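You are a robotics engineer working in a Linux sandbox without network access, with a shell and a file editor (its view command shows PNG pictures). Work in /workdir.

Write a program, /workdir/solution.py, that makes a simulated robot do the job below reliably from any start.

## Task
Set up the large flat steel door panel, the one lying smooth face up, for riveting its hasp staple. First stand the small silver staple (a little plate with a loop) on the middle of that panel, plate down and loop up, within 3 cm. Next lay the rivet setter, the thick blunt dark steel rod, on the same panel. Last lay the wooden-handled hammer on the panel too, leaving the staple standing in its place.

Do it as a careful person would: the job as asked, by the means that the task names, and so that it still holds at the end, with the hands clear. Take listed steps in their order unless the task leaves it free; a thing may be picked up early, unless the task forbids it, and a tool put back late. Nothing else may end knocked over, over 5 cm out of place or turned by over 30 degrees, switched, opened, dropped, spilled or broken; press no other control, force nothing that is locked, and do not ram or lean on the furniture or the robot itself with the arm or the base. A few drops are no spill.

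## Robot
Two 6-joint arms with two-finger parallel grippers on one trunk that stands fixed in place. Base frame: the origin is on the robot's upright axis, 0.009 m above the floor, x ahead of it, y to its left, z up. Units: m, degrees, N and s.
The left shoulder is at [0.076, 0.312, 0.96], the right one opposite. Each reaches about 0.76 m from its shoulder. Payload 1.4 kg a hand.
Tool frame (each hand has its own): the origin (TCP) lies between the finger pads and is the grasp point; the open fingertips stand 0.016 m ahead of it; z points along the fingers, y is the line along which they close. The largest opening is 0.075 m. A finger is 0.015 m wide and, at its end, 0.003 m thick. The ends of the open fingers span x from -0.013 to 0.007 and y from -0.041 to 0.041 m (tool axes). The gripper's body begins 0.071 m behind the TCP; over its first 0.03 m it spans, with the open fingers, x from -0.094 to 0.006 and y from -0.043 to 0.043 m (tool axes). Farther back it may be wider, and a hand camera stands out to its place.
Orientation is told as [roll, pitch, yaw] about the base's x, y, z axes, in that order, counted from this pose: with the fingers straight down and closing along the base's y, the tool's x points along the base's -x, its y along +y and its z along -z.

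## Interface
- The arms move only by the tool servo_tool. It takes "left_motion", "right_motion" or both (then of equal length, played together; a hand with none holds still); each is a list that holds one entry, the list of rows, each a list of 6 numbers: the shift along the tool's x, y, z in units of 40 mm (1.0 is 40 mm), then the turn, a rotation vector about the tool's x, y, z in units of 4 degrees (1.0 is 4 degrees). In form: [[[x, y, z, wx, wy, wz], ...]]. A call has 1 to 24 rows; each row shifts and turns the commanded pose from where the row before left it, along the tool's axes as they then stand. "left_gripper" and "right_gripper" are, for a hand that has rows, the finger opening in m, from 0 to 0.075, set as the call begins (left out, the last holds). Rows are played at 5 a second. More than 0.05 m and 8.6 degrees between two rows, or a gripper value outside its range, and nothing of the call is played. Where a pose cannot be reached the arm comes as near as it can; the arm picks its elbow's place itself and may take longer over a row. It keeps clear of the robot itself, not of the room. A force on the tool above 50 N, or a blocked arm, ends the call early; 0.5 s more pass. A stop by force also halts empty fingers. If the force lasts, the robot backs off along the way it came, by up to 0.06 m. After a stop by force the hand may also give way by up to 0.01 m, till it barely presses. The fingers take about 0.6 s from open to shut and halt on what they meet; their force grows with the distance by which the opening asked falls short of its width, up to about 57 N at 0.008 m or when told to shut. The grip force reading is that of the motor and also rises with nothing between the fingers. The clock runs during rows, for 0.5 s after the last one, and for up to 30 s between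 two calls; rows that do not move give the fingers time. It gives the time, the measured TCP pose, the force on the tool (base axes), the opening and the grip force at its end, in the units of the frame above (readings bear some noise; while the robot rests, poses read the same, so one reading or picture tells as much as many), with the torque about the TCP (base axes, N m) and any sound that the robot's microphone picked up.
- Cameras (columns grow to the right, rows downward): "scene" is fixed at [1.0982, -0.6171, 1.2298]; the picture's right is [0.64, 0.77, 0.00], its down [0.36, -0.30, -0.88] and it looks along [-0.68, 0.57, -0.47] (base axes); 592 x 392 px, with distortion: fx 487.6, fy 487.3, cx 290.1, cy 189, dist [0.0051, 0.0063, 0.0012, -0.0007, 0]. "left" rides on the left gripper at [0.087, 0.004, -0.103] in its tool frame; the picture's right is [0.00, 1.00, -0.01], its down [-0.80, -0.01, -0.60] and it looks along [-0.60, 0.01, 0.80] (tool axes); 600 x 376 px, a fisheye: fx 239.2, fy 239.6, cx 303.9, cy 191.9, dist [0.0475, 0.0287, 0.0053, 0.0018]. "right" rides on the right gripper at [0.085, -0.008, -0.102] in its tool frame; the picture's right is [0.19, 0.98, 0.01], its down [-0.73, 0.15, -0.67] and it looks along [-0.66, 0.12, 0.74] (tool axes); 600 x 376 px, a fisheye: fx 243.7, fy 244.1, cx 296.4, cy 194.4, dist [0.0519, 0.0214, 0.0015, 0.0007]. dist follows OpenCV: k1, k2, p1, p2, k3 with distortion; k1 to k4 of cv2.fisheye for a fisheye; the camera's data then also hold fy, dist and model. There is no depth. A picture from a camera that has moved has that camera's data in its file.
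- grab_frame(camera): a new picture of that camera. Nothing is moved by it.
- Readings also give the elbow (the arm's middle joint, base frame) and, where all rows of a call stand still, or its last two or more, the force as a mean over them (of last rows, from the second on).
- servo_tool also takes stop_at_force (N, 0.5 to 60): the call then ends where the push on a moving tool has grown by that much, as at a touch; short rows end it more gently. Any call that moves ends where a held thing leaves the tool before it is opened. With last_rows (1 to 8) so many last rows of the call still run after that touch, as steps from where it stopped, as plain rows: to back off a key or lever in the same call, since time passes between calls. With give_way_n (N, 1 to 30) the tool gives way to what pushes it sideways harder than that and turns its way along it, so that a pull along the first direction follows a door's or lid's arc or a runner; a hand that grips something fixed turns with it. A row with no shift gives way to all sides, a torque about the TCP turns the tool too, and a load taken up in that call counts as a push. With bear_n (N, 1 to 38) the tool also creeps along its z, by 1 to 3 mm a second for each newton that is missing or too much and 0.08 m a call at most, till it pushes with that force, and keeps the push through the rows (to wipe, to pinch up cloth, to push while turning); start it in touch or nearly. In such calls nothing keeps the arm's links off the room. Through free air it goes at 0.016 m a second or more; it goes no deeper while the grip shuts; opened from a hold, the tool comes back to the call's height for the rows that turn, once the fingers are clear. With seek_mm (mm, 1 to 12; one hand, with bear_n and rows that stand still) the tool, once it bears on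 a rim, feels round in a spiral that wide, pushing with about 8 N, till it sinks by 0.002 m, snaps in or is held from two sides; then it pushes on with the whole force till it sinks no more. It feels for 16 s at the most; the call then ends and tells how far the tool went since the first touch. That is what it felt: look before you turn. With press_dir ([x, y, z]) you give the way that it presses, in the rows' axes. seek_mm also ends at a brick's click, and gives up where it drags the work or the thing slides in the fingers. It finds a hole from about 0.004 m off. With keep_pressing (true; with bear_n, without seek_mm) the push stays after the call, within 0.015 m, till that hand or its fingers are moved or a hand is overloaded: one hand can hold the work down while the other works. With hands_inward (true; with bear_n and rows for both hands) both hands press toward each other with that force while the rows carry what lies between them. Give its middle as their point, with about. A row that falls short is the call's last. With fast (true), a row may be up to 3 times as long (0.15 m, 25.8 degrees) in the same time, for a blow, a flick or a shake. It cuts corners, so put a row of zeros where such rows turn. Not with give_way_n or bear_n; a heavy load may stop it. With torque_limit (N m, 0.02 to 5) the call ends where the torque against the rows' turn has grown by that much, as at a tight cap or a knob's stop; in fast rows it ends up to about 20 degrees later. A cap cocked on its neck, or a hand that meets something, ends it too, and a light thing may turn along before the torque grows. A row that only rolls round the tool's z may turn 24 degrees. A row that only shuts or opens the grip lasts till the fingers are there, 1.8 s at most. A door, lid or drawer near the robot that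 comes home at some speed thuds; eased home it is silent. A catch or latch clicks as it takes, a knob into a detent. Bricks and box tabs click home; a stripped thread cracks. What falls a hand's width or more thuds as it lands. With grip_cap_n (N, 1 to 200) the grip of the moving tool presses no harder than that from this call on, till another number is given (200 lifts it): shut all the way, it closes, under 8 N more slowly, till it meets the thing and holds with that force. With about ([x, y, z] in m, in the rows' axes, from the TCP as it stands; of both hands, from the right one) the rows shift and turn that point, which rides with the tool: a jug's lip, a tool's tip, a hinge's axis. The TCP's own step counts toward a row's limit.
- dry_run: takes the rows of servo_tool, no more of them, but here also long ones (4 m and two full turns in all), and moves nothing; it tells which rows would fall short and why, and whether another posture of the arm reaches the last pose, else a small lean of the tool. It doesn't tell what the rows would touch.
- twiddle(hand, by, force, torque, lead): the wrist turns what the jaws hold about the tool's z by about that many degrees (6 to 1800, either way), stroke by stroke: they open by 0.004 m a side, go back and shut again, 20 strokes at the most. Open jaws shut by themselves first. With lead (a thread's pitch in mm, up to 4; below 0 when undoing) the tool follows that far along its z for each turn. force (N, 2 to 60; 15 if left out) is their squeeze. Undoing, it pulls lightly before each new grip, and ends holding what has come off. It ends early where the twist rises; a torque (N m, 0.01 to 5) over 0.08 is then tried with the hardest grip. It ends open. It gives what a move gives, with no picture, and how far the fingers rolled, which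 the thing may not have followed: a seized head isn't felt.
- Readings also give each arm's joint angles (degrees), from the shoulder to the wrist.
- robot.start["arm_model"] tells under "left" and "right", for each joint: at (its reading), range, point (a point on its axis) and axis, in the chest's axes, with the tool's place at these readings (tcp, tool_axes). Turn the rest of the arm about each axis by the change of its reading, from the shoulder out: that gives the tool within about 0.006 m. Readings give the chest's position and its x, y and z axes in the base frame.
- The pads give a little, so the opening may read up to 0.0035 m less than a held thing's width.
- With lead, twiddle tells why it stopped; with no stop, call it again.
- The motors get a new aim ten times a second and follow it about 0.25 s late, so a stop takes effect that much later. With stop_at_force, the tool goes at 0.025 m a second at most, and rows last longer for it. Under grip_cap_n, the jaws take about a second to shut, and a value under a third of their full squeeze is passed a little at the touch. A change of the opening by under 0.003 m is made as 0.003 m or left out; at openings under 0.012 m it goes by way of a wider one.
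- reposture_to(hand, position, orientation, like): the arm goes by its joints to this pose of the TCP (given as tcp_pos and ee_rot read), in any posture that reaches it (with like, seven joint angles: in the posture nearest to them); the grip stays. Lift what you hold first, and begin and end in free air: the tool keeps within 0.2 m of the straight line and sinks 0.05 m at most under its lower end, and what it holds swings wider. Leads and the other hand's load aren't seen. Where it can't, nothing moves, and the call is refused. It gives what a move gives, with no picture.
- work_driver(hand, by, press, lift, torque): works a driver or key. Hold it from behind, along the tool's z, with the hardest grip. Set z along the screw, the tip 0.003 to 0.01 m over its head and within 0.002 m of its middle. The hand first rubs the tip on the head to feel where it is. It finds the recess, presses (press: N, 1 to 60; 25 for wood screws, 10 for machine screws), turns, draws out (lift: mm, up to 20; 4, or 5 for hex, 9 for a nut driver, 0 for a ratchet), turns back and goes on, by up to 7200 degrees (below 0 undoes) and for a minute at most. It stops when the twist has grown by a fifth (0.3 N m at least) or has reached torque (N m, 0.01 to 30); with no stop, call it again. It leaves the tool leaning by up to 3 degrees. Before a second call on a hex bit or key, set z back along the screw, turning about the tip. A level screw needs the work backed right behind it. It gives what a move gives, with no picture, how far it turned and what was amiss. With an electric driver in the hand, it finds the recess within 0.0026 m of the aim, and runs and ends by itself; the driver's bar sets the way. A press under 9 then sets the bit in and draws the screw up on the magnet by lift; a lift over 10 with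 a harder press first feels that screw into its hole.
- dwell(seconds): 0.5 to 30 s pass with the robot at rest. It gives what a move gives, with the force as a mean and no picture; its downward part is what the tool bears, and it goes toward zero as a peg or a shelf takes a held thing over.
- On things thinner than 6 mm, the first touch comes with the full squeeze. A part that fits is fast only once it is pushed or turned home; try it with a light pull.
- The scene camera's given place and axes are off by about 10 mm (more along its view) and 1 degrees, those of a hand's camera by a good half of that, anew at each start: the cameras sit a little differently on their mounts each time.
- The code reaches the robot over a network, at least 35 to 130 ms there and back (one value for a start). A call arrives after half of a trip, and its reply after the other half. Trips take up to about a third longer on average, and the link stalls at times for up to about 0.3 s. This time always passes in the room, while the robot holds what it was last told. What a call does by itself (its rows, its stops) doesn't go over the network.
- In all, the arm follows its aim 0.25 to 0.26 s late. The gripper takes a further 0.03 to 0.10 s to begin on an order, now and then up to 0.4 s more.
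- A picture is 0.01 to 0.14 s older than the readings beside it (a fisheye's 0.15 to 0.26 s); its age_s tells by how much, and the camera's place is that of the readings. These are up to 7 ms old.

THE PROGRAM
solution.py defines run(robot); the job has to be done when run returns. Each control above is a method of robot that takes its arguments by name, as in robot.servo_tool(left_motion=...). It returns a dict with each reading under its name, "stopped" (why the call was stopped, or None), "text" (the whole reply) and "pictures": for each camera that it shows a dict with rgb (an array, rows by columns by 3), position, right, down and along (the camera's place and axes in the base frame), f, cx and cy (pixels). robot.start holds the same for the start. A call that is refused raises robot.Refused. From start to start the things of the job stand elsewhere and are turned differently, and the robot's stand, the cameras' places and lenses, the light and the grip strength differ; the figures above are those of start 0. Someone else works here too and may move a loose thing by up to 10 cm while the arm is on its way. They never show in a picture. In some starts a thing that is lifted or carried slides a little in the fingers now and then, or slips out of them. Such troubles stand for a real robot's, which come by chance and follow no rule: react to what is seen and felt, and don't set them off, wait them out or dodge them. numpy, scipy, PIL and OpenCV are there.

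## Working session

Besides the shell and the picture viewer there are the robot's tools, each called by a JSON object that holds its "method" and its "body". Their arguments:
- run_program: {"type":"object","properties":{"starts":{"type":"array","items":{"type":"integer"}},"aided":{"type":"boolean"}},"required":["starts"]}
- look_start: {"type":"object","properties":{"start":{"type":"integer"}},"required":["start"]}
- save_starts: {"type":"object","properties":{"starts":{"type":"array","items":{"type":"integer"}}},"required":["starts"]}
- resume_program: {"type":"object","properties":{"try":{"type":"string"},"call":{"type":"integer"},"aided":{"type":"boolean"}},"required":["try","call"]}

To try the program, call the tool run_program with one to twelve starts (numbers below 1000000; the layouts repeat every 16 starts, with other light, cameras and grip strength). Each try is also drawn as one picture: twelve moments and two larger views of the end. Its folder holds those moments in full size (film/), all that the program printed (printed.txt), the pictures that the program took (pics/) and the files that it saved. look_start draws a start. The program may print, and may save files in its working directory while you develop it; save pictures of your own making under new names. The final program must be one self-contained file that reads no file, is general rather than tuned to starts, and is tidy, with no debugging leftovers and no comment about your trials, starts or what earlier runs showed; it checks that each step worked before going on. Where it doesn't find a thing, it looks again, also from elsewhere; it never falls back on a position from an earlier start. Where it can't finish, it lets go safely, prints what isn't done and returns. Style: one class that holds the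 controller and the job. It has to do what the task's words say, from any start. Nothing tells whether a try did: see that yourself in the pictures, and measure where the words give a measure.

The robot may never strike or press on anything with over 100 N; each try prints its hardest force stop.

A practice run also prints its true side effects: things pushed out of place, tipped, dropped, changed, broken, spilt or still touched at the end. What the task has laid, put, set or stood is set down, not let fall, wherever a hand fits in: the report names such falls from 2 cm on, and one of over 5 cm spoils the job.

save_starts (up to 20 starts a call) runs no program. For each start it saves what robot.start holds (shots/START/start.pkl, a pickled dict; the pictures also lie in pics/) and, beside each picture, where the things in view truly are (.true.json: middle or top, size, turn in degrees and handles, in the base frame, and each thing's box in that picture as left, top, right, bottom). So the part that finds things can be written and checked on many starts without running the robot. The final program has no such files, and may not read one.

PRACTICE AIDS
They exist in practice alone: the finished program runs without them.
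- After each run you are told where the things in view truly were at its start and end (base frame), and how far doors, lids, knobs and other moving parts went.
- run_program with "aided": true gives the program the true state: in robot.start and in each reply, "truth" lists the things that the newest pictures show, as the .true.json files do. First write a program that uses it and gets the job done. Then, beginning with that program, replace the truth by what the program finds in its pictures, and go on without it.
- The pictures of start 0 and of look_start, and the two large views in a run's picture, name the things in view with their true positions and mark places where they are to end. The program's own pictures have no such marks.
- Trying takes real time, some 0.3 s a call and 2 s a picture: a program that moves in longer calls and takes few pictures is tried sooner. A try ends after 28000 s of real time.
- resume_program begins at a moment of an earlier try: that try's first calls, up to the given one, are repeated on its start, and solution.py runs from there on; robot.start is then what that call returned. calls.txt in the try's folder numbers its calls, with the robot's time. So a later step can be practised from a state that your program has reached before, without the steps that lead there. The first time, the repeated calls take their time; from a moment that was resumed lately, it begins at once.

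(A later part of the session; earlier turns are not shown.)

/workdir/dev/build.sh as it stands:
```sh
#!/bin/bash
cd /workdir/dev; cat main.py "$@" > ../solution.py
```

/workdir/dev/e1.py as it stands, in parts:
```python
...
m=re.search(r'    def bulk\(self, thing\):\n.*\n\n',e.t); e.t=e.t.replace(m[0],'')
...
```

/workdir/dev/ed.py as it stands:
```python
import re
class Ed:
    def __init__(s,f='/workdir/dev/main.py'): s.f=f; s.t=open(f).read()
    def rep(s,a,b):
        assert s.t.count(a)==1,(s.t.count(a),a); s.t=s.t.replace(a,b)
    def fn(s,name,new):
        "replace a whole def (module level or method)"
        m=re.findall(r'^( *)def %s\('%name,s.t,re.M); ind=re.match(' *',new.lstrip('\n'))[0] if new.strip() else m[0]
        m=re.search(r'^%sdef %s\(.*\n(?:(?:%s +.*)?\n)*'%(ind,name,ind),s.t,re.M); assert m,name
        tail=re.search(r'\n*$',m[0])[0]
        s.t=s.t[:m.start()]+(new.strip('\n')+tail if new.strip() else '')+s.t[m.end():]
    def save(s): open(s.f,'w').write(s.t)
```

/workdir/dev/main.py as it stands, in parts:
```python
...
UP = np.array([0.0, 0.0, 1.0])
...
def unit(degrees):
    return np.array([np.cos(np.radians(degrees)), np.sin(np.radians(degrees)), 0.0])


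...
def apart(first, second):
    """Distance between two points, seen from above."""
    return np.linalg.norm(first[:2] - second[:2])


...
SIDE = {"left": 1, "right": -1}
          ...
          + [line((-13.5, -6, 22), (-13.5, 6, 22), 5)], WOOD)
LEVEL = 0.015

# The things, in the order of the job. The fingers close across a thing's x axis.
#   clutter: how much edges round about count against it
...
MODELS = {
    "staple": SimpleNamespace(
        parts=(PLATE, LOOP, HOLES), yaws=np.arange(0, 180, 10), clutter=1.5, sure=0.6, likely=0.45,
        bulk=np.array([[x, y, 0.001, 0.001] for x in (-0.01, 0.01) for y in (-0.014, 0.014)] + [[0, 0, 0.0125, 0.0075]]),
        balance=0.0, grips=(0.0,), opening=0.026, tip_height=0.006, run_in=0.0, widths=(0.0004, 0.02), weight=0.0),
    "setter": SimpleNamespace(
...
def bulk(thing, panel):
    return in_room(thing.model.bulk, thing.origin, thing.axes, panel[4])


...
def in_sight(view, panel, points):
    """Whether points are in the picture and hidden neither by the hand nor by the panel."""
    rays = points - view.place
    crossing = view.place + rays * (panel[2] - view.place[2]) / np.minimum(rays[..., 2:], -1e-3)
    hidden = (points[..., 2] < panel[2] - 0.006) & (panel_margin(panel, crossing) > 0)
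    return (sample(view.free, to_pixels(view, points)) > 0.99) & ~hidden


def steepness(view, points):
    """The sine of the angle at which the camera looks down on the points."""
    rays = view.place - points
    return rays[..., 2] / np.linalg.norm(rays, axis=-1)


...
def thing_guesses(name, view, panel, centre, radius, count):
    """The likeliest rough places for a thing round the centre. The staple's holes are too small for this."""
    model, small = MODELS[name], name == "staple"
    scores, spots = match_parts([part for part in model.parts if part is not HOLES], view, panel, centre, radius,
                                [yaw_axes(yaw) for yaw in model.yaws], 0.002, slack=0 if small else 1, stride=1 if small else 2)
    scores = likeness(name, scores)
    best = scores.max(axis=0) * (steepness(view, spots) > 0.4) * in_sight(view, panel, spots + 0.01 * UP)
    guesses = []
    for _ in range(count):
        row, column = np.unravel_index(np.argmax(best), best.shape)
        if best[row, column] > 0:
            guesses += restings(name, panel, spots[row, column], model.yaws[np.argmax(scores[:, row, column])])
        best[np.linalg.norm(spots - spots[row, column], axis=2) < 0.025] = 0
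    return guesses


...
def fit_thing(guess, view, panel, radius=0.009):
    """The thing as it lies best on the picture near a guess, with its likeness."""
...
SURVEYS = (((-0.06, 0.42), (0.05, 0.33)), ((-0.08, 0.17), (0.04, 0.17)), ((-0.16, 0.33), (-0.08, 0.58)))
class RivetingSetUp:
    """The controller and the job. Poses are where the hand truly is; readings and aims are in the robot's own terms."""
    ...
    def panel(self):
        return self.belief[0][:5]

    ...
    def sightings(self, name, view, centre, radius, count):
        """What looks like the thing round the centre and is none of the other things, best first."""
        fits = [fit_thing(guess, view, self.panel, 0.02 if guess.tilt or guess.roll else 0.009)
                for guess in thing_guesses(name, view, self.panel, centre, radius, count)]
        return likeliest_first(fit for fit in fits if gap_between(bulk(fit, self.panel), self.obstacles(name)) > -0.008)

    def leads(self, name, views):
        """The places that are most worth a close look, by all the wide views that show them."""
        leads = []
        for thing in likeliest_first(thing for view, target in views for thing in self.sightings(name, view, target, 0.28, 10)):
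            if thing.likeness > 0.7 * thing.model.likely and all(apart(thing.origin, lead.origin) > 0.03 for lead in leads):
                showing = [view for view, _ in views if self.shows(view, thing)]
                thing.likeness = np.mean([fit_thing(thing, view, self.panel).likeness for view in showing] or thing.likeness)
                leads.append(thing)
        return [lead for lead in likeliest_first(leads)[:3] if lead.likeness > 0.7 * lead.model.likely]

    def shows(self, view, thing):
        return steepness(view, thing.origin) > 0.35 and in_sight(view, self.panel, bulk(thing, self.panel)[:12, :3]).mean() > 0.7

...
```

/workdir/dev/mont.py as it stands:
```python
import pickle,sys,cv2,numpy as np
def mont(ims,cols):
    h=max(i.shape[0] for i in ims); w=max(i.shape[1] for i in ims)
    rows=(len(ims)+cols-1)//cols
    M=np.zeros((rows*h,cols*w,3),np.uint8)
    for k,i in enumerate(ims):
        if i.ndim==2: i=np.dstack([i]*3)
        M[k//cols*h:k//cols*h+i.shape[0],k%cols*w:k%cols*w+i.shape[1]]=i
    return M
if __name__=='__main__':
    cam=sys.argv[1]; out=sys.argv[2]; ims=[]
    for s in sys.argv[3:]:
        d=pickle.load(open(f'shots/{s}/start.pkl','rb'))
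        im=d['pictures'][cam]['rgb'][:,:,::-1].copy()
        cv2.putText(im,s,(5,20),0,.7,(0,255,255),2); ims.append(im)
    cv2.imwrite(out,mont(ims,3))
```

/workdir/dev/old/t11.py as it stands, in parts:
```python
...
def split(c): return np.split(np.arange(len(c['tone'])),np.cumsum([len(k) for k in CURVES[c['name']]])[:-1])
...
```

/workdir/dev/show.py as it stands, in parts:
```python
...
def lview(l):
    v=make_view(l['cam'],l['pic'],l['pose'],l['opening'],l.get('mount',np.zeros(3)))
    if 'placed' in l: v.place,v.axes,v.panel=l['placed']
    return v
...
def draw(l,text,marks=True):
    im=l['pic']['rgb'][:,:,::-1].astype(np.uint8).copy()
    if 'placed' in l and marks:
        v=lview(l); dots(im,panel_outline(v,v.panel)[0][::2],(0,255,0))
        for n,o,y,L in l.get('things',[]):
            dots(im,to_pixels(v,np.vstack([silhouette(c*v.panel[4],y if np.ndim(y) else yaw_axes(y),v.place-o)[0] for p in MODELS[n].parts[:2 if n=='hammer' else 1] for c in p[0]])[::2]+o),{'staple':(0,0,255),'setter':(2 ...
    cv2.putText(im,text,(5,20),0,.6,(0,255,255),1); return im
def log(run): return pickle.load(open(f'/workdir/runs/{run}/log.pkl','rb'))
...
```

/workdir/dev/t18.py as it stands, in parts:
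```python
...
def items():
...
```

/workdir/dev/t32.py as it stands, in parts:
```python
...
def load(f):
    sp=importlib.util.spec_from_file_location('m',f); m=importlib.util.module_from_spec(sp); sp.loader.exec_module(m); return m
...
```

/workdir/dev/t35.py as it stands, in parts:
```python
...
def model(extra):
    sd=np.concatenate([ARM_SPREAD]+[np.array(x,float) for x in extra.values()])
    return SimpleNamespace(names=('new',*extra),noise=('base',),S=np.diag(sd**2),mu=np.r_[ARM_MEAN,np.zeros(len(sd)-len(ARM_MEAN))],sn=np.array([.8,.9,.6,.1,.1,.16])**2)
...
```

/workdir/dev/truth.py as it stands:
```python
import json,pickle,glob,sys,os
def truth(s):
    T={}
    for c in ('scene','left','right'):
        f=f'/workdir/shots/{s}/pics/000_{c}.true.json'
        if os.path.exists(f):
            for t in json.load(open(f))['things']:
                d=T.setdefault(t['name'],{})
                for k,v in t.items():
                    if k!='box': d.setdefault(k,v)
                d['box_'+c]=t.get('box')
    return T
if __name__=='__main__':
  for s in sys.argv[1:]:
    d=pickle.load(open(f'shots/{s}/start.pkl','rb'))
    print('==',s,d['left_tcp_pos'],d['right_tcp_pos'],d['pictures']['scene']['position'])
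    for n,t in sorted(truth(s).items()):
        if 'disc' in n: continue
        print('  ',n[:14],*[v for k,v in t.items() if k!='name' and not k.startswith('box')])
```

View /workdir/dev/a.png

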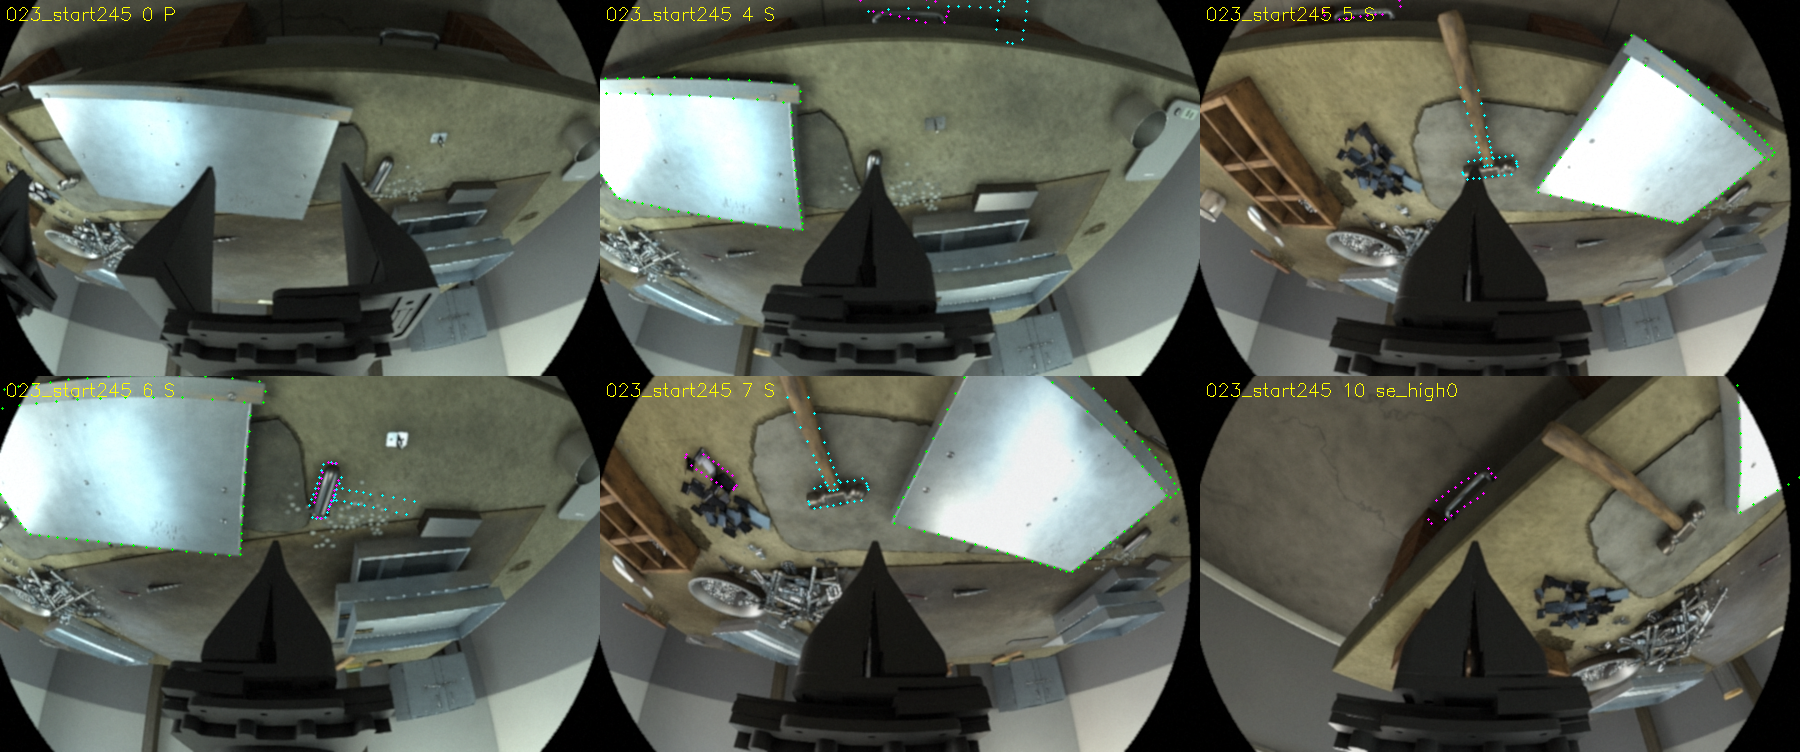

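```bash
cd /workdir/dev
cat > t37.py <<'EOF'
import glob,sys,os
from show import *
from truth import truth
TN={'staple':'hasp staple','setter':'rivet snap','hammer':'ball-pein hammer'}
runs={}
for f in sorted(glob.glob('../runs/*/trace.txt')): runs[int(f.split('start')[1].split('/')[0])]=f.split('/')[2]
os.makedirs('leads',exist_ok=True)
for s,run in list(runs.items())[::-1][int(sys.argv[1])::2]:
    if os.path.exists(f'leads/{s}.pkl'): continue
    L=log(run); S=[l for l in L if l['tag']=='S'][:4]
    if len(S)<4 or [l['tag'] for l in L[4:8]]!=['S']*4: continue
    V=[lview(l) for l in S]; j=RivetingSetUp.__new__(RivetingSetUp); j.belief=(V[-1].panel,None); j.things={}; out={}
    T=[np.r_[j.panel[:2]+[a,b*SIDE[v.hand]],j.bench] for v,(a,b) in zip(V,[SURVEYS[0][0]]*2+[SURVEYS[0][1]]*2)]
    for name in MODELS:
        t=next((truth(q)[TN[name]] for q in range(s%16,120,16) if TN[name] in truth(q)),None); C=[]
        if t is None: continue
        o=np.array(t['centre'])+(name=='hammer')*.119*j.panel[4]*unit(t['yaw'])
        for th in likeliest_first(x for v,c in zip(V,T) for x in j.sightings(name,v,c,.28,10)):
            if th.likeness>.6*th.model.likely and all(apart(th.origin,c['o'])>.03 for c in C):
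                C.append(dict(o=th.origin,L=th.likeness,true=apart(th.origin,o)<.025,views=[(fit_thing(th,v,j.panel).likeness,steepness(v,th.origin),in_sight(v,j.panel,bulk(th,j.panel)[:12,:3]).mean()) for v in V if j.shows(v,th)]))
        out[name]=C
    pickle.dump(out,open(f'leads/{s}.pkl','wb'))
EOF
export OMP_NUM_THREADS=1; (timeout 560 python3 t37.py 0 & timeout 560 python3 t37.py 1; wait); ls leads | wc -l
cat > t38.py <<'EOF'
import glob,pickle
from main import *
np.set_printoptions(precision=2,suppress=True,linewidth=200)
D={int(f[6:-4]):pickle.load(open(f,'rb')) for f in glob.glob('leads/*.pkl')}
if __name__=='__main__':
  for name in MODELS:
    print(name)
    for s in sorted(D):
        C=D[s].get(name,[]); t=[c for c in C if c['true']]; f=[c for c in C if not c['true']]
        if not t: print(s,'MISSED'); continue
        t=t[0]; m=lambda c:np.mean([v[0] for v in c['views']] or c['L'])
        if m(t)<.85*MODELS[name].likely or m(t)<max(map(m,f),default=0): print(s,'L %.2f'%t['L'],np.round(t['views'],2).tolist(),'false L %.2f mean %.2f'%(max((c['L'] for c in f),default=0),max(map(m,f),default=0)))
EOF
python3 t38.py
```

```text
47
staple
19 MISSED
211 MISSED
223 MISSED
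setter
10 L 0.64 [[0.51, 0.78, 1.0], [0.08, 0.35, 1.0], [0.08, 0.39, 1.0], [0.65, 0.86, 1.0]] false L 0.33 mean 0.33
12 L 0.60 [[0.52, 0.84, 1.0], [0.07, 0.39, 1.0], [0.14, 0.44, 1.0], [0.6, 0.9, 1.0]] false L 0.43 mean 0.40
19 L 0.60 [[0.53, 0.84, 1.0], [0.07, 0.39, 1.0], [0.17, 0.44, 1.0], [0.6, 0.92, 1.0]] false L 0.39 mean 0.39
201 L 0.58 [[0.06, 0.36, 1.0], [0.51, 0.72, 1.0], [0.58, 0.79, 1.0], [0.19, 0.4, 1.0]] false L 0.38 mean 0.37
202 L 0.57 [[0.06, 0.35, 1.0], [0.42, 0.79, 1.0], [0.08, 0.4, 1.0], [0.57, 0.88, 1.0]] false L 0.36 mean 0.33
210 L 0.63 [[0.52, 0.86, 1.0], [0.06, 0.39, 1.0], [0.1, 0.44, 1.0], [0.62, 0.94, 1.0]] false L 0.37 mean 0.36
212 L 0.63 [[0.11, 0.41, 1.0], [0.49, 0.85, 1.0], [0.62, 0.93, 1.0], [0.12, 0.45, 0.83]] false L 0.44 mean 0.47
219 L 0.65 [[0.08, 0.36, 1.0], [0.5, 0.77, 1.0], [0.65, 0.85, 1.0], [0.08, 0.4, 1.0]] false L 0.38 mean 0.29
220 L 0.61 [[0.11, 0.39, 1.0], [0.53, 0.84, 1.0], [0.17, 0.44, 1.0], [0.61, 0.92, 1.0]] false L 0.46 mean 0.38
229 L 0.50 [[0.07, 0.36, 1.0], [0.4, 0.71, 1.0], [0.5, 0.75, 1.0], [0.11, 0.4, 1.0]] false L 0.36 mean 0.27
230 L 0.54 [[0.42, 0.72, 0.83], [0.56, 0.76, 1.0], [0.08, 0.38, 1.0]] false L 0.37 mean 0.36
233 L 0.57 [[0.05, 0.36, 1.0], [0.48, 0.71, 1.0], [0.57, 0.77, 1.0], [0.13, 0.4, 0.83]] false L 0.40 mean 0.37
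235 L 0.60 [[0.07, 0.36, 1.0], [0.46, 0.78, 1.0], [0.6, 0.85, 1.0], [0.12, 0.4, 1.0]] false L 0.38 mean 0.27
238 L 0.69 [[0.1, 0.4, 1.0], [0.55, 0.84, 1.0], [0.18, 0.45, 1.0], [0.68, 0.94, 1.0]] false L 0.40 mean 0.42
243 L 0.62 [[0.5, 0.84, 1.0], [0.08, 0.39, 1.0], [0.15, 0.44, 1.0], [0.61, 0.91, 1.0]] false L 0.42 mean 0.40
245 L 0.54 [[0.05, 0.36, 1.0], [0.54, 0.78, 1.0], [0.07, 0.4, 1.0]] false L 0.32 mean 0.32
hammer
6 L 0.49 [[0.42, 0.63, 0.83], [0.21, 0.37, 1.0], [0.49, 0.68, 1.0]] false L 0.38 mean 0.38
```

```bash
cd /workdir/dev; cat > t39.py <<'EOF'
from t38 import *
for p in (0,2,4,6):
  m=lambda c:np.average([v[0] for v in c['views']],weights=[v[1]**p for v in c['views']]) if c['views'] else c['L']
  for name in MODELS:
    R=[]
    for s in sorted(D):
        C=D[s].get(name,[]); t=[c for c in C if c['true']]; f=[c for c in C if not c['true']]
        if t: R.append((m(t[0]),max(map(m,f),default=0),sum(m(c)>m(t[0]) for c in f)))
    R=np.array(R); print(p,name,'true',np.percentile(R[:,0],[0,5,50]),'false',np.percentile(R[:,1],[50,95,100]),'rank',np.bincount(R[:,2].astype(int)))
EOF
python3 t39.py; grep -E "leads staple|LOCATED staple" ../runs/*_start{19,211,223}/trace.txt | cut -c1-210; python3 show.py 023_start245 21 $(basename $(dirname $(ls ../runs/*_start211/trace.txt|tail -1))) 4 5 015_start223 4 6 12
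```

```text
0 staple true [0.49 0.57 0.73] false [0.35 0.4  0.42] rank [44]
0 setter true [0.22 0.29 0.37] false [0.32 0.4  0.47] rank [34 10  2  0  1]
0 hammer true [0.32 0.36 0.45] false [0.3  0.35 0.38] rank [46  1]
2 staple true [0.55 0.59 0.73] false [0.35 0.4  0.42] rank [44]
2 setter true [0.38 0.41 0.49] false [0.34 0.4  0.47] rank [47]
2 hammer true [0.35 0.42 0.48] false [0.3  0.35 0.38] rank [47]
4 staple true [0.57 0.59 0.73] false [0.36 0.4  0.42] rank [44]
4 setter true [0.43 0.44 0.55] false [0.37 0.41 0.47] rank [47]
4 hammer true [0.37 0.43 0.5 ] false [0.32 0.37 0.38] rank [47]
6 staple true [0.57 0.59 0.73] false [0.36 0.4  0.42] rank [44]
6 setter true [0.44 0.46 0.57] false [0.37 0.43 0.47] rank [47]
6 hammer true [0.38 0.43 0.52] false [0.32 0.38 0.39] rank [47]
../runs/017_start19/trace.txt:  20.1   leads staple [ 0.523 -0.597  0.753] yaw 60 tilt 0 L 0.35
../runs/017_start19/trace.txt:  39.6   leads staple [0.321 0.469 0.754] yaw 30 tilt 0 L 0.53 | staple [0.331 0.292 0.754] yaw 90 tilt 0 L 0.39 | staple [ 0.364 -0.221  0.754] yaw 90 tilt 0 L 0.36
../runs/017_start19/trace.txt:  50.5 LOCATED staple [0.318 0.472 0.754] yaw 30 tilt 0 L 0.85  mid 0.307 margin -0.208
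../runs/017_start19/trace.txt:  84.2 LOCATED staple [0.446 0.199 0.783] yaw 165 tilt 0 L 0.93 IN PLACE mid 0.009 margin 0.071
../runs/017_start19/trace.txt:  85.9 LOCATED staple [0.446 0.199 0.783] yaw 165 tilt 0 L 0.94  mid 0.185 margin 0.071
../runs/017_start19/trace.txt: 115.3 LOCATED staple [0.508 0.032 0.784] yaw 150 tilt 0 L 0.91 IN PLACE mid 0.009 margin 0.118
../runs/017_start19/trace.txt: 117.0 LOCATED staple [0.508 0.032 0.784] yaw 150 tilt 0 L 0.89  mid 0.179 margin 0.118
../runs/017_start19/trace.txt: 145.4 LOCATED staple [0.415 0.185 0.784] yaw 165 tilt 0 L 0.93 IN PLACE mid 0.009 margin 0.078
../runs/017_start19/trace.txt: 147.2 LOCATED staple [0.415 0.185 0.784] yaw 165 tilt 0 L 0.93  mid 0.170 margin 0.078
../runs/017_start19/trace.txt: 175.8 LOCATED staple [0.461 0.031 0.784] yaw 150 tilt 0 L 0.90 IN PLACE mid 0.009 margin 0.112
../runs/017_start19/trace.txt: 177.5 LOCATED staple [0.462 0.032 0.784] yaw 150 tilt 0 L 0.90  mid 0.168 margin 0.112
../runs/017_start19/trace.txt: 207.8 LOCATED staple [0.494 0.196 0.784] yaw 165 tilt 0 L 0.94 IN PLACE mid 0.008 margin 0.076
../runs/017_start19/trace.txt: 209.4 LOCATED staple [0.493 0.195 0.784] yaw 165 tilt 0 L 0.95  mid 0.185 margin 0.077
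../runs/017_start19/trace.txt: 239.1 LOCATED staple [0.426 0.028 0.784] yaw 142 tilt 0 L 0.91 IN PLACE mid 0.011 margin 0.077
../runs/017_start19/trace.txt: 241.0 LOCATED staple [0.426 0.028 0.784] yaw 142 tilt 0 L 0.92  mid 0.164 margin 0.077
../runs/017_start19/trace.txt: 270.9 LOCATED staple [0.443 0.191 0.784] yaw 165 tilt 0 L 0.95 IN PLACE mid 0.008 margin 0.077
../runs/012_start211/trace.txt:  40.2   leads staple [ 0.521 -0.599  0.755] yaw 68 tilt 0 L 0.37
../runs/012_start211/trace.txt:  60.8   leads staple [0.321 0.469 0.755] yaw 22 tilt 0 L 0.53 | staple [ 0.366 -0.221  0.755] yaw 90 tilt 0 L 0.33
../runs/012_start211/trace.txt:  70.6 LOCATED staple [0.32  0.471 0.755] yaw 30 tilt 0 L 0.87  mid 0.459 margin -0.210
../runs/012_start211/trace.txt:  79.5 LOCATED staple [0.319 0.47  0.755] yaw 30 tilt 0 L 0.88  mid 0.459 margin -0.210
../runs/012_start211/trace.txt: 117.2 LOCATED staple [0.483 0.051 0.785] yaw 150 tilt 0 L 0.89 IN PLACE mid 0.010 margin 0.137
../runs/012_start211/trace.txt: 208.1 LOCATED staple [0.483 0.051 0.786] yaw 150 tilt 0 L 0.89 IN PLACE mid 0.009 margin 0.137
../runs/015_start223/trace.txt:  37.8   leads staple [ 0.343 -0.215  0.806] yaw 98 tilt 0 L 0.35 | staple [ 0.599 -0.681  0.806] yaw 68 tilt 0 L 0.32
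../runs/015_start223/trace.txt:  62.0   leads staple [0.383 0.397 0.806] yaw 158 tilt 0 L 0.67
../runs/015_start223/trace.txt:  72.1 LOCATED staple [0.381 0.408 0.805] yaw 158 tilt 0 L 0.89  mid 0.438 margin -0.172
../runs/015_start223/trace.txt:  81.4 LOCATED staple [0.381 0.403 0.807] yaw 158 tilt 0 L 0.91  mid 0.437 margin -0.172
../runs/015_start223/trace.txt: 121.3 LOCATED staple [0.545 0.011 0.838] yaw 150 tilt 0 L 0.87 IN PLACE mid 0.013 margin 0.148
../runs/015_start223/trace.txt: 208.5 LOCATED staple [0.549 0.014 0.839] yaw 150 tilt 0 L 0.85 IN PLACE mid 0.014 margin 0.148
```

View /workdir/dev/a.png

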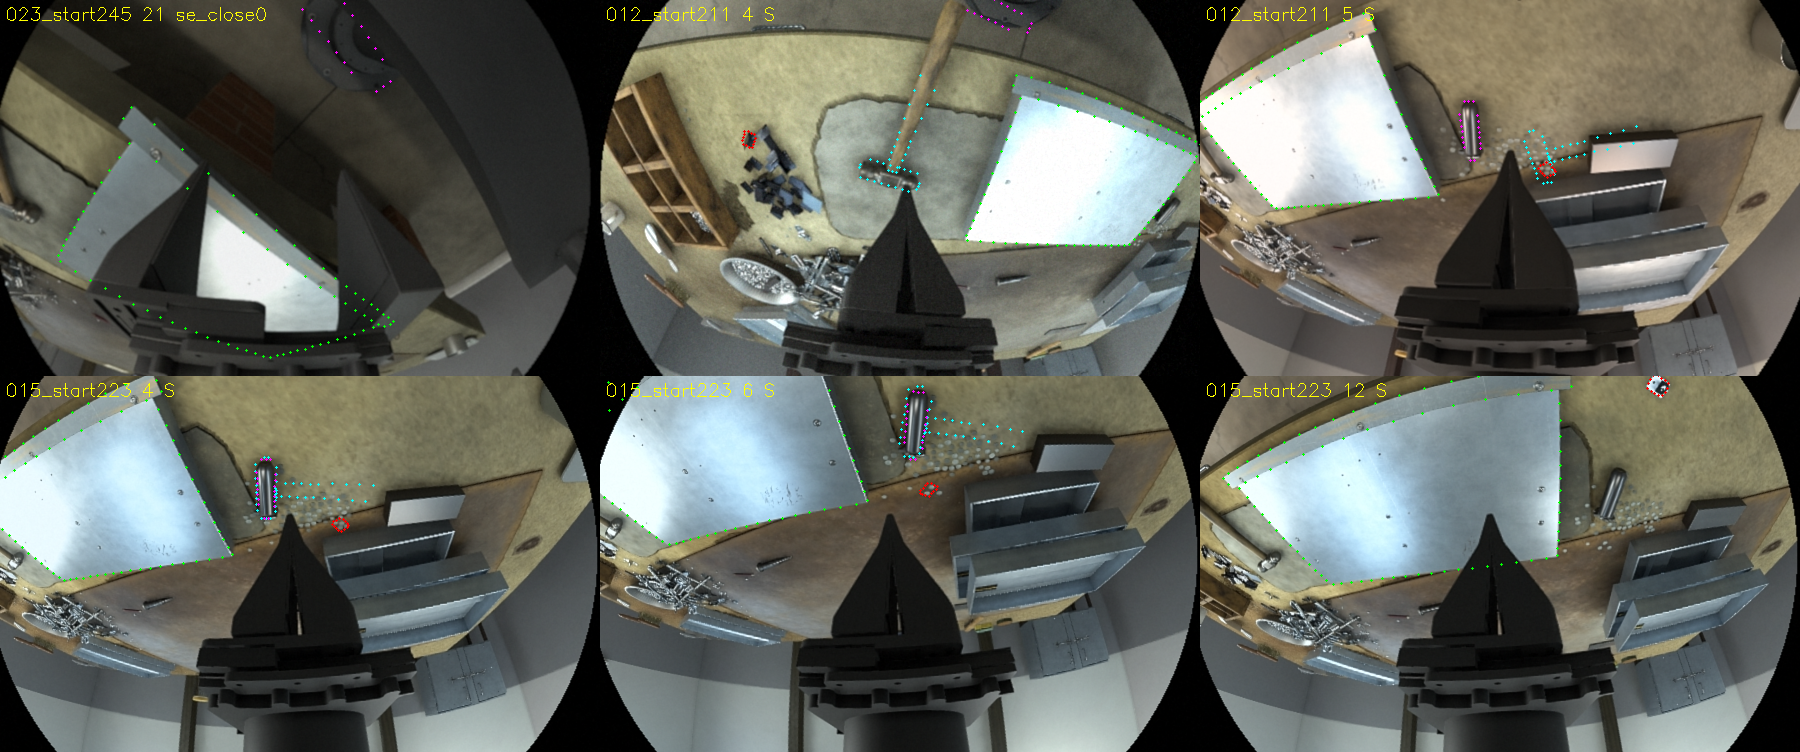

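```bash
cd /workdir/dev; python3 - <<'EOF'
from ed import Ed
e=Ed()
e.rep('''                showing = [view for view, _ in views if self.shows(view, thing)]
                thing.likeness = np.mean([fit_thing(thing, view, self.panel).likeness for view in showing] or thing.likeness)
''','''                showing = [view for view, _ in views if self.shows(view, thing)]
                if showing:
                    thing.likeness = np.average([fit_thing(thing, view, self.panel).likeness for view in showing],
                                                weights=[steepness(view, thing.origin) ** 4 for view in showing])
''')
e.rep('"""The places that are most worth a close look, by all the wide views that show them."""','"""The places that are most worth a close look, by all the wide views that show them. Steep views count most."""')
e.rep('''    best = scores.max(axis=0) * (steepness(view, spots) > 0.4) * in_sight(view, panel, spots + 0.01 * UP)
''','''    possible = (spots[..., 0] > ROBOT_FRONT) & (steepness(view, spots) > 0.4) & in_sight(view, panel, spots + 0.01 * UP)
    best = scores.max(axis=0) * possible
''')
e.rep("LEVEL = 0.015\n","LEVEL = 0.015\nROBOT_FRONT = 0.24  # what shows nearer than this is the robot's own base\n")
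e.save()
EOF
cd ..; for r in runs/023_*; do [ -f $r/trace.txt ] && [ $r != runs/023_start245 ] && { echo "== $r $(tail -1 $r/trace.txt)"; grep -E "NOT TAKEN|LOST|!!|ASTRAY" $r/trace.txt | cut -c1-170; grep "settled2" $r/trace.txt | awk '$NF>9' | cut -c1-150; grep "IN PLACE" $r/trace.txt | tail -3 | sed -E 's/.*LOCATED ([a-z]+).*L ([0-9.]+).*mid (.*)/\1 L\2 \3/' | tr '\n' ';'; echo; }; done
```

```text
== runs/023_start236  234.7 END cpu 25 pictures 31
  71.2       NOT TAKEN off [ 2.7  0.9 50.4  0.6  0.1 -0.1] lag [2.9 1.  6.3] w 0.0262 load 0.0 F 2
staple L0.85 0.005 margin 0.133;setter L0.62 0.165 margin 0.069;hammer L0.48 0.122 margin 0.024;
== runs/023_start237  207.3 END cpu 23 pictures 26
staple L0.87 0.010 margin 0.125;setter L0.63 0.169 margin 0.063;hammer L0.42 0.191 margin 0.031;
== runs/023_start238  264.9 END cpu 27 pictures 31
 166.2 !! stopped in row 7 (right hand): the held thing left the tool; the commanded pose is now the measured one []
 166.2       LOST off [13.6 -1.8 11.4 -0.3 -3.1  0.3] lag [0. 0. 0.] w 0.0 load 2.3 F 2
 192.9 !! stopped in row 3 (right hand): the held thing left the tool; the commanded pose is now the measured one []
 192.9       LOST off [32.8 -0.1 24.4  1.9 -7.2 -1.2] lag [0. 0. 0.] w 0.0 load 6.7 F 1
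staple L0.88 0.008 margin 0.133;setter L0.70 0.163 margin 0.065;hammer L0.59 0.188 margin 0.033;
== runs/023_start239  233.0 END cpu 25 pictures 29
  68.0       NOT TAKEN off [ 0.2 -1.1 48.7  0.1 -0.4  0. ] lag [ 1.1 -0.1  4.2] w 0.0261 load 0.0 F 4
staple L0.80 0.009 margin 0.135;setter L0.68 0.180 margin 0.071;hammer L0.52 0.207 margin 0.031;
== runs/023_start240  227.6 END cpu 24 pictures 27
staple L0.88 0.004 margin 0.130;setter L0.67 0.139 margin 0.085;hammer L0.51 0.186 margin 0.031;
== runs/023_start241  222.9 END cpu 24 pictures 29
  64.8       NOT TAKEN off [ 1.3  1.  48.7 -0.2 -0.2 -0.1] lag [1.5 0.4 5.5] w 0.0265 load 0.0 F 2
staple L0.88 0.002 margin 0.128;setter L0.69 0.166 margin 0.066;hammer L0.50 0.120 margin 0.029;
== runs/023_start242  213.3 END cpu 23 pictures 26
staple L0.90 0.007 margin 0.135;setter L0.69 0.169 margin 0.064;hammer L0.52 0.192 margin 0.036;
== runs/023_start243  226.3 END cpu 25 pictures 32
  74.1       NOT TAKEN off [ 3.6 -3.6 43.1  0.2  0.3  0. ] lag [ 3.5 -3.5 -1.2] w 0.026 load 0.0 F 3
staple L0.93 0.003 margin 0.136;setter L0.71 0.170 margin 0.068;hammer L0.49 0.200 margin 0.031;
== runs/023_start244  240.3 END cpu 24 pictures 28
 166.7       NOT TAKEN off [ 1.7  0.6  0.   0.3  0.2 -0.1] lag [0.6 0.7 0.4] w 0.0413 load 0.0 F 0
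staple L0.85 0.008 margin 0.132;setter L0.67 0.159 margin 0.069;hammer L0.57 0.184 margin 0.030;
== runs/023_start246  276.9 END cpu 30 pictures 35
  67.7       NOT TAKEN off [ 0.7  0.7 56.5 -0.5  0.4  0.3] lag [1.2 0.3 5.8] w 0.0259 load 0.0 F 1
 159.1 !! stopped in row 8 (left hand): the held thing left the tool; the commanded pose is now the measured one []
 159.1       LOST off [13.6  1.2 19.8  0.7 -4.5 -0.7] lag [0. 0. 0.] w 0.0 load 2.8 F 3
staple L0.54 0.011 margin 0.138;setter L0.49 0.190 margin 0.070;hammer L0.40 0.197 margin 0.023;
== runs/023_start247  207.4 END cpu 24 pictures 26
staple L0.86 0.009 margin 0.137;setter L0.61 0.168 margin 0.069;hammer L0.67 0.185 margin 0.053;
```

```bash
cd /workdir; awk '$1>148 && $1<222' runs/023_start244/trace.txt | grep -vE "step|seen" | cut -c1-170; echo; awk '$1>150 && $1<220' runs/023_start238/trace.txt | grep -vE "step|seen|look|settled[34]" | cut -c1-170
```

```text
 152.8    look 20 right ha_close0 gain 27  panel [  0.498  -0.003   0.773 -84.097   1.023]
 152.8 LOCATED hammer [ 0.57  -0.345  0.744] yaw 351 L 0.56  mid 0.350 margin -0.144
 152.8 PLAN hammer right cost 3.7 rise 0.050 [  0.533  -0.339   0.763   0.    -38.     -9.   ] [  0.573  -0.141   0.792   0.    -38.    -24.097] gap 0.015
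 156.6    look 21 right ha_hover gain 27  panel [  0.497  -0.001   0.773 -84.33    1.024]
 156.6     shift [-8.5 -8.7  0. ] shows True steep 0.61 hammer [ 0.558 -0.353  0.744] yaw 346 L 0.31
 159.8       settled4 off [-0.6  0.4 -2.8  0.1  0.4 -0. ] lag [-0.6  2.  -4.9] w 0.0517 load 0.0 F 2
 162.8       settled3 off [-1.5 -0.7  0.1  0.1 -0.1 -0.2] lag [-0.2  2.4  3.7] w 0.0517 load 0.0 F 4
 165.1       settled2 off [ 1.1 -0.1  0.3 -0.   0.2 -0. ] lag [-0.9  1.7  3.2] w 0.0517 load 0.0 F 4
 166.7       NOT TAKEN off [ 1.7  0.6  0.   0.3  0.2 -0.1] lag [0.6 0.7 0.4] w 0.0413 load 0.0 F 0
 174.2    look 22 right ha_close0 gain 31  panel [  0.497  -0.004   0.774 -84.172   1.023]
 174.2 LOCATED hammer [ 0.567 -0.348  0.745] yaw 350 L 0.58  mid 0.352 margin -0.146
 174.2 PLAN hammer right cost 4.4 rise 0.054 [  0.51   -0.338   0.764   0.    -38.     -9.5  ] [  0.553  -0.133   0.793   0.    -38.    -24.172] gap 0.016
 178.1    look 23 right ha_hover gain 30  panel [  0.497  -0.003   0.774 -84.302   1.023]
 178.1     shift [-6.4 -6.6  0. ] shows True steep 0.56 hammer [ 0.555 -0.354  0.745] yaw 348 L 0.39
 181.3       settled4 off [ 0.6 -0.1  0.2  0.  -0.1 -0.1] lag [3.6 0.9 4.8] w 0.052 load 0.0 F 1
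 184.1       settled3 off [-0.3  0.6  0.4  0.2 -0.  -0.1] lag [-0.5  2.5  4. ] w 0.052 load 0.0 F 3
 186.3       settled2 off [-0.7 -0.5 -0.  -0.1  0.5 -0. ] lag [-3.   2.   2.2] w 0.052 load 0.0 F 4
 187.9       TAKEN off [ 0.2  0.4  0.  -0.   0.4 -0. ] lag [0.8 1.  0.4] w 0.0208 load 0.0 F 2
 193.2       bear off [ 9.4  0.8 -2.7  0.6 -1.4 -0.3] lag [-33.1   4.8 -46.2] w 0.0208 load 8.8 F 8
 194.4       bear off [17.8  1.4  9.2  1.3 -3.7 -0.2] lag [-27.5   2.5 -36.1] w 0.0208 load 7.2 F 7
 195.6       bear off [ 9.9  1.9  6.7  1.3 -2.2 -0.2] lag [-27.1   0.4 -30.6] w 0.0208 load 6.1 F 6
 196.8       bear off [ 4.1  2.1  1.9  1.  -1.1  0. ] lag [-26.7  -0.7 -29.8] w 0.0208 load 5.8 F 7
 198.0       bear off [ 3.5  2.5  0.4  1.6 -0.4 -0.2] lag [-24.9  -1.6 -29.8] w 0.0208 load 5.8 F 7
 199.2       bear off [ 2.4  3.1  1.4  1.4 -0.5  0.2] lag [-24.9  -2.1 -28.6] w 0.0208 load 5.5 F 7
 200.4       bear off [ 1.7  2.7  0.7  1.5 -0.2  0.1] lag [-23.5  -3.1 -28.4] w 0.0208 load 5.4 F 8
 201.6       bear off [ 2.   4.  -0.1  1.4 -0.1 -0.1] lag [-21.6  -2.3 -29.1] w 0.0208 load 5.4 F 7
 216.5    look 24 right ha_close0 gain 47  panel [  0.497  -0.003   0.774 -84.267   1.023]
 216.5 LOCATED hammer [ 0.613 -0.149  0.774] yaw 336 L 0.57 IN PLACE mid 0.184 margin 0.030

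 151.6 LOCATED hammer [ 0.565 -0.338  0.737] yaw 0 L 0.61  mid 0.377 margin -0.169
 151.6 PLAN hammer right cost 3.9 rise 0.049 [  0.529  -0.338   0.756   0.    -38.      0.   ] [  0.537  -0.113   0.785   0.    -38.    -26.965] gap 0.017
 155.7     shift [-3.3 -2.4  0. ] shows True steep 0.61 hammer [ 0.56  -0.34   0.737] yaw -2 L 0.41
 162.7       settled2 off [-0.7 -0.8 -0.6  0.   0.1  0.3] lag [-1.4 -2.3  2.8] w 0.0521 load 0.0 F 2
 164.3       TAKEN off [-1.1  0.1  0.   0.5  0.1  0.2] lag [-0.4  0.9  0.2] w 0.0198 load 0.0 F 1
 166.2 !! stopped in row 7 (right hand): the held thing left the tool; the commanded pose is now the measured one []
 166.2       LOST off [13.6 -1.8 11.4 -0.3 -3.1  0.3] lag [0. 0. 0.] w 0.0 load 2.3 F 2
 172.4 LOCATED hammer [ 0.549 -0.337  0.736] yaw 0 L 0.56  mid 0.374 margin -0.168
 172.4 PLAN hammer right cost 3.9 rise 0.049 [  0.513  -0.337   0.756   0.    -38.     -0.   ] [  0.538  -0.112   0.784   0.    -38.    -26.902] gap 0.017
 176.6     shift [-4.8 -3.6  0. ] shows True steep 0.61 hammer [ 0.542 -0.34   0.736] yaw -4 L 0.43
 183.6       settled2 off [-1.1 -0.3 -1.7  0.3  0.1 -0.3] lag [ 2.5 -1.9  4.2] w 0.0517 load 0.0 F 2
 185.2       TAKEN off [-1.   1.5  0.   1.1 -0.  -0.3] lag [0.1 1.8 0. ] w 0.0199 load 0.0 F 1
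 190.1       bear off [ 6.5 -0.3 -1.5  0.1 -1.  -0.2] lag [-31.8   3.  -39.5] w 0.0199 load 8.5 F 7
 191.3       bear off [ 8.4  0.6  1.1  0.2 -1.7  0.1] lag [-31.3   1.4 -38.4] w 0.0198 load 8.3 F 8
 192.9 !! stopped in row 3 (right hand): the held thing left the tool; the commanded pose is now the measured one []
 192.9       LOST off [32.8 -0.1 24.4  1.9 -7.2 -1.2] lag [0. 0. 0.] w 0.0 load 6.7 F 1
 199.5 LOCATED hammer [ 0.56  -0.279  0.737] yaw 350 L 0.53  mid 0.318 margin -0.108
 199.5 PLAN hammer right cost 3.5 rise 0.049 [  0.525  -0.273   0.756   0.    -38.     -9.5  ] [  0.538  -0.114   0.784   0.    -38.    -27.136] gap 0.017
 203.8     shift [-4.3 -2.6  0. ] shows True steep 0.61 hammer [ 0.554 -0.281  0.737] yaw 344 L 0.37
 213.8       settled2 off [-1.6 -0.  -2.   0.   0.1 -0. ] lag [1.2 1.7 1.2] w 0.0517 load 0.0 F 2
 215.4       TAKEN off [-1.9  0.5  0.  -0.2  0.1  0.1] lag [-0.3  0.5 -0.1] w 0.0199 load 0.0 F 1
```

```bash
cd /workdir; grep -nE " 16[4-7]\.[0-9]" runs/023_start244/calls.txt | cut -c1-150; cat > solution.py <<'EOF'
def run(robot):
    s=robot.start; print(s['right_tcp_pos'],s['right_ee_rot'],s['right_gripper_width'],s['right_gripper_force'])
    robot.grab_frame(camera='right'); robot.grab_frame(camera='scene')
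    s=robot.dwell(seconds=2); print(s['right_gripper_width'],s['right_gripper_force'])
EOF
```

```text
103:103 164.0 s servo_tool
104:104 165.1 s servo_tool
105:105 166.7 s servo_tool
```

{"method": "resume_program", "body": {"try": "023_start244", "call": 105}}

```text
start 244: the program ran to its end; ended at 170 s after 3 calls; force stops 0; side effects: hammer is still touched; picture: runs/024_start244/film.png
truly, at the start (base frame, m): hasp staple middle [0.352, 0.37, 0.751], turned -35.0 degrees; steel cabinet door panel middle [0.495, 0.003, 0.756], turned -83.0 degrees; rivet snap middle [0.494, 0.331, 0.755], turned -83.0 degrees; ball-pein hammer middle [0.452, -0.324, 0.753], turned -7.0 degrees; old punched disc middle [0.475, 0.364, 0.742], turned -70.0 degrees; old punched disc middle [0.537, 0.315, 0.742], turned -10.0 degrees; old punched disc middle [0.558, 0.323, 0.742], turned 32.0 degrees; old punched disc middle [0.538, 0.357, 0.742], turned -45.0 degrees; old punched disc middle [0.588, 0.288, 0.742], turned -120.0 degrees; punched disc middle [0.539, 0.368, 0.742], turned -73.0 degrees; punched disc middle [0.524, 0.386, 0.742], turned -41.0 degrees; punched disc middle [0.533, 0.378, 0.742], turned -67.0 degrees; old punched disc middle [0.55, 0.358, 0.742], turned -19.0 degrees; old punched disc middle [0.588, 0.304, 0.742], turned -88.0 degrees; punched disc middle [0.579, 0.325, 0.742], turned 7.0 degrees; old punched disc middle [0.54, 0.384, 0.742], turned -7.0 degrees
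truly, at the end (base frame, m): hasp staple middle [0.494, 0.007, 0.782], turned -122.0 degrees; steel cabinet door panel middle [0.495, 0.003, 0.756], turned -83.0 degrees; rivet snap middle [0.503, 0.166, 0.786], turned -88.0 degrees; ball-pein hammer middle [0.452, -0.325, 0.753], turned -7.0 degrees; black hinge middle [0.645, -0.517, 0.744], turned -140.0 degrees; sheet offcut middle [0.672, -0.502, 0.746], turned -91.0 degrees; hinge leaf middle [0.647, -0.519, 0.742], turned to 0.0 degrees (shut 0.0, open -180.0); hinge leaf middle [0.63, -0.533, 0.748], turned to 0.0 degrees (shut 0.0, open -180.0); black hinge middle [0.633, -0.533, 0.746], turned -105.0 degrees; black hinge middle [0.597, -0.548, 0.742], turned -145.0 degrees; black hinge middle [0.589, -0.55, 0.748], turned -145.0 degrees; hinge leaf middle [0.59, -0.553, 0.745], turned to -13.9 degrees (shut 0.0, open -180.0); hinge leaf middle [0.601, -0.554, 0.752], turned to -86.9 degrees (shut 0.0, open -180.0); hinge leaf middle [0.657, -0.531, 0.747], turned to -18.3 degrees (shut 0.0, open -180.0); hinge leaf middle [0.576, -0.566, 0.753], turned to 0.0 degrees (shut 0.0, open -180.0); black hinge middle [0.578, -0.567, 0.751], turned -130.0 degrees
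truly, parts that move: hinge leaf turns from 0 (shut) to -180 (open) degrees: -86.9 at the start, -86.9 to -86.9 on the way, -86.9 at the end; hinge leaf turns from 0 (shut) to -180 (open) degrees: 0 at the start, 0 to 0 on the way, 0 at the end; hinge leaf turns from 0 (shut) to -180 (open) degrees: 0 at the start, 0 to 0 on the way, 0 at the end; hinge leaf turns from 0 (shut) to -180 (open) degrees: 0 at the start, 0 to 0 on the way, 0 at the end; hinge leaf turns from 0 (shut) to -180 (open) degrees: 0 at the start, 0 to 0 on the way, 0 at the end; hinge leaf turns from 0 (shut) to -180 (open) degrees: 0 at the start, 0 to 0 on the way, 0 at the end; hinge leaf turns from 0 (shut) to -180 (open) degrees: 0 at the start, 0 to 0 on the way, 0 at the end; hinge leaf turns from 0 (shut) to -180 (open) degrees: -13.9 at the start, -13.9 to -13.9 on the way, -13.9 at the end
[0.543, -0.3384, 0.7769] [3.0, -43.6, -10.7] 0.0413 54.3
0.0413 53.8
```

```bash
cd /workdir; dev/build.sh tracer.py; ls runs/024_start244/pics; cd dev; python3 - <<'EOF'
from show import *
import glob
L=log('023_start244')
r=cv2.imread(sorted(glob.glob('../runs/024_start244/pics/*right.png'))[-1]); s=cv2.imread(sorted(glob.glob('../runs/024_start244/pics/*scene.png'))[-1])
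z=lambda im:cv2.resize(im[60:300,170:430],None,fx=2.3,fy=2.3,interpolation=cv2.INTER_CUBIC)
cv2.imwrite('a.png',np.hstack([z(draw(L[20],'')),z(draw(L[21],'')),z(r)]))
EOF
```

```text
131_right.json
131_right.png
132_scene.json
132_scene.png
```

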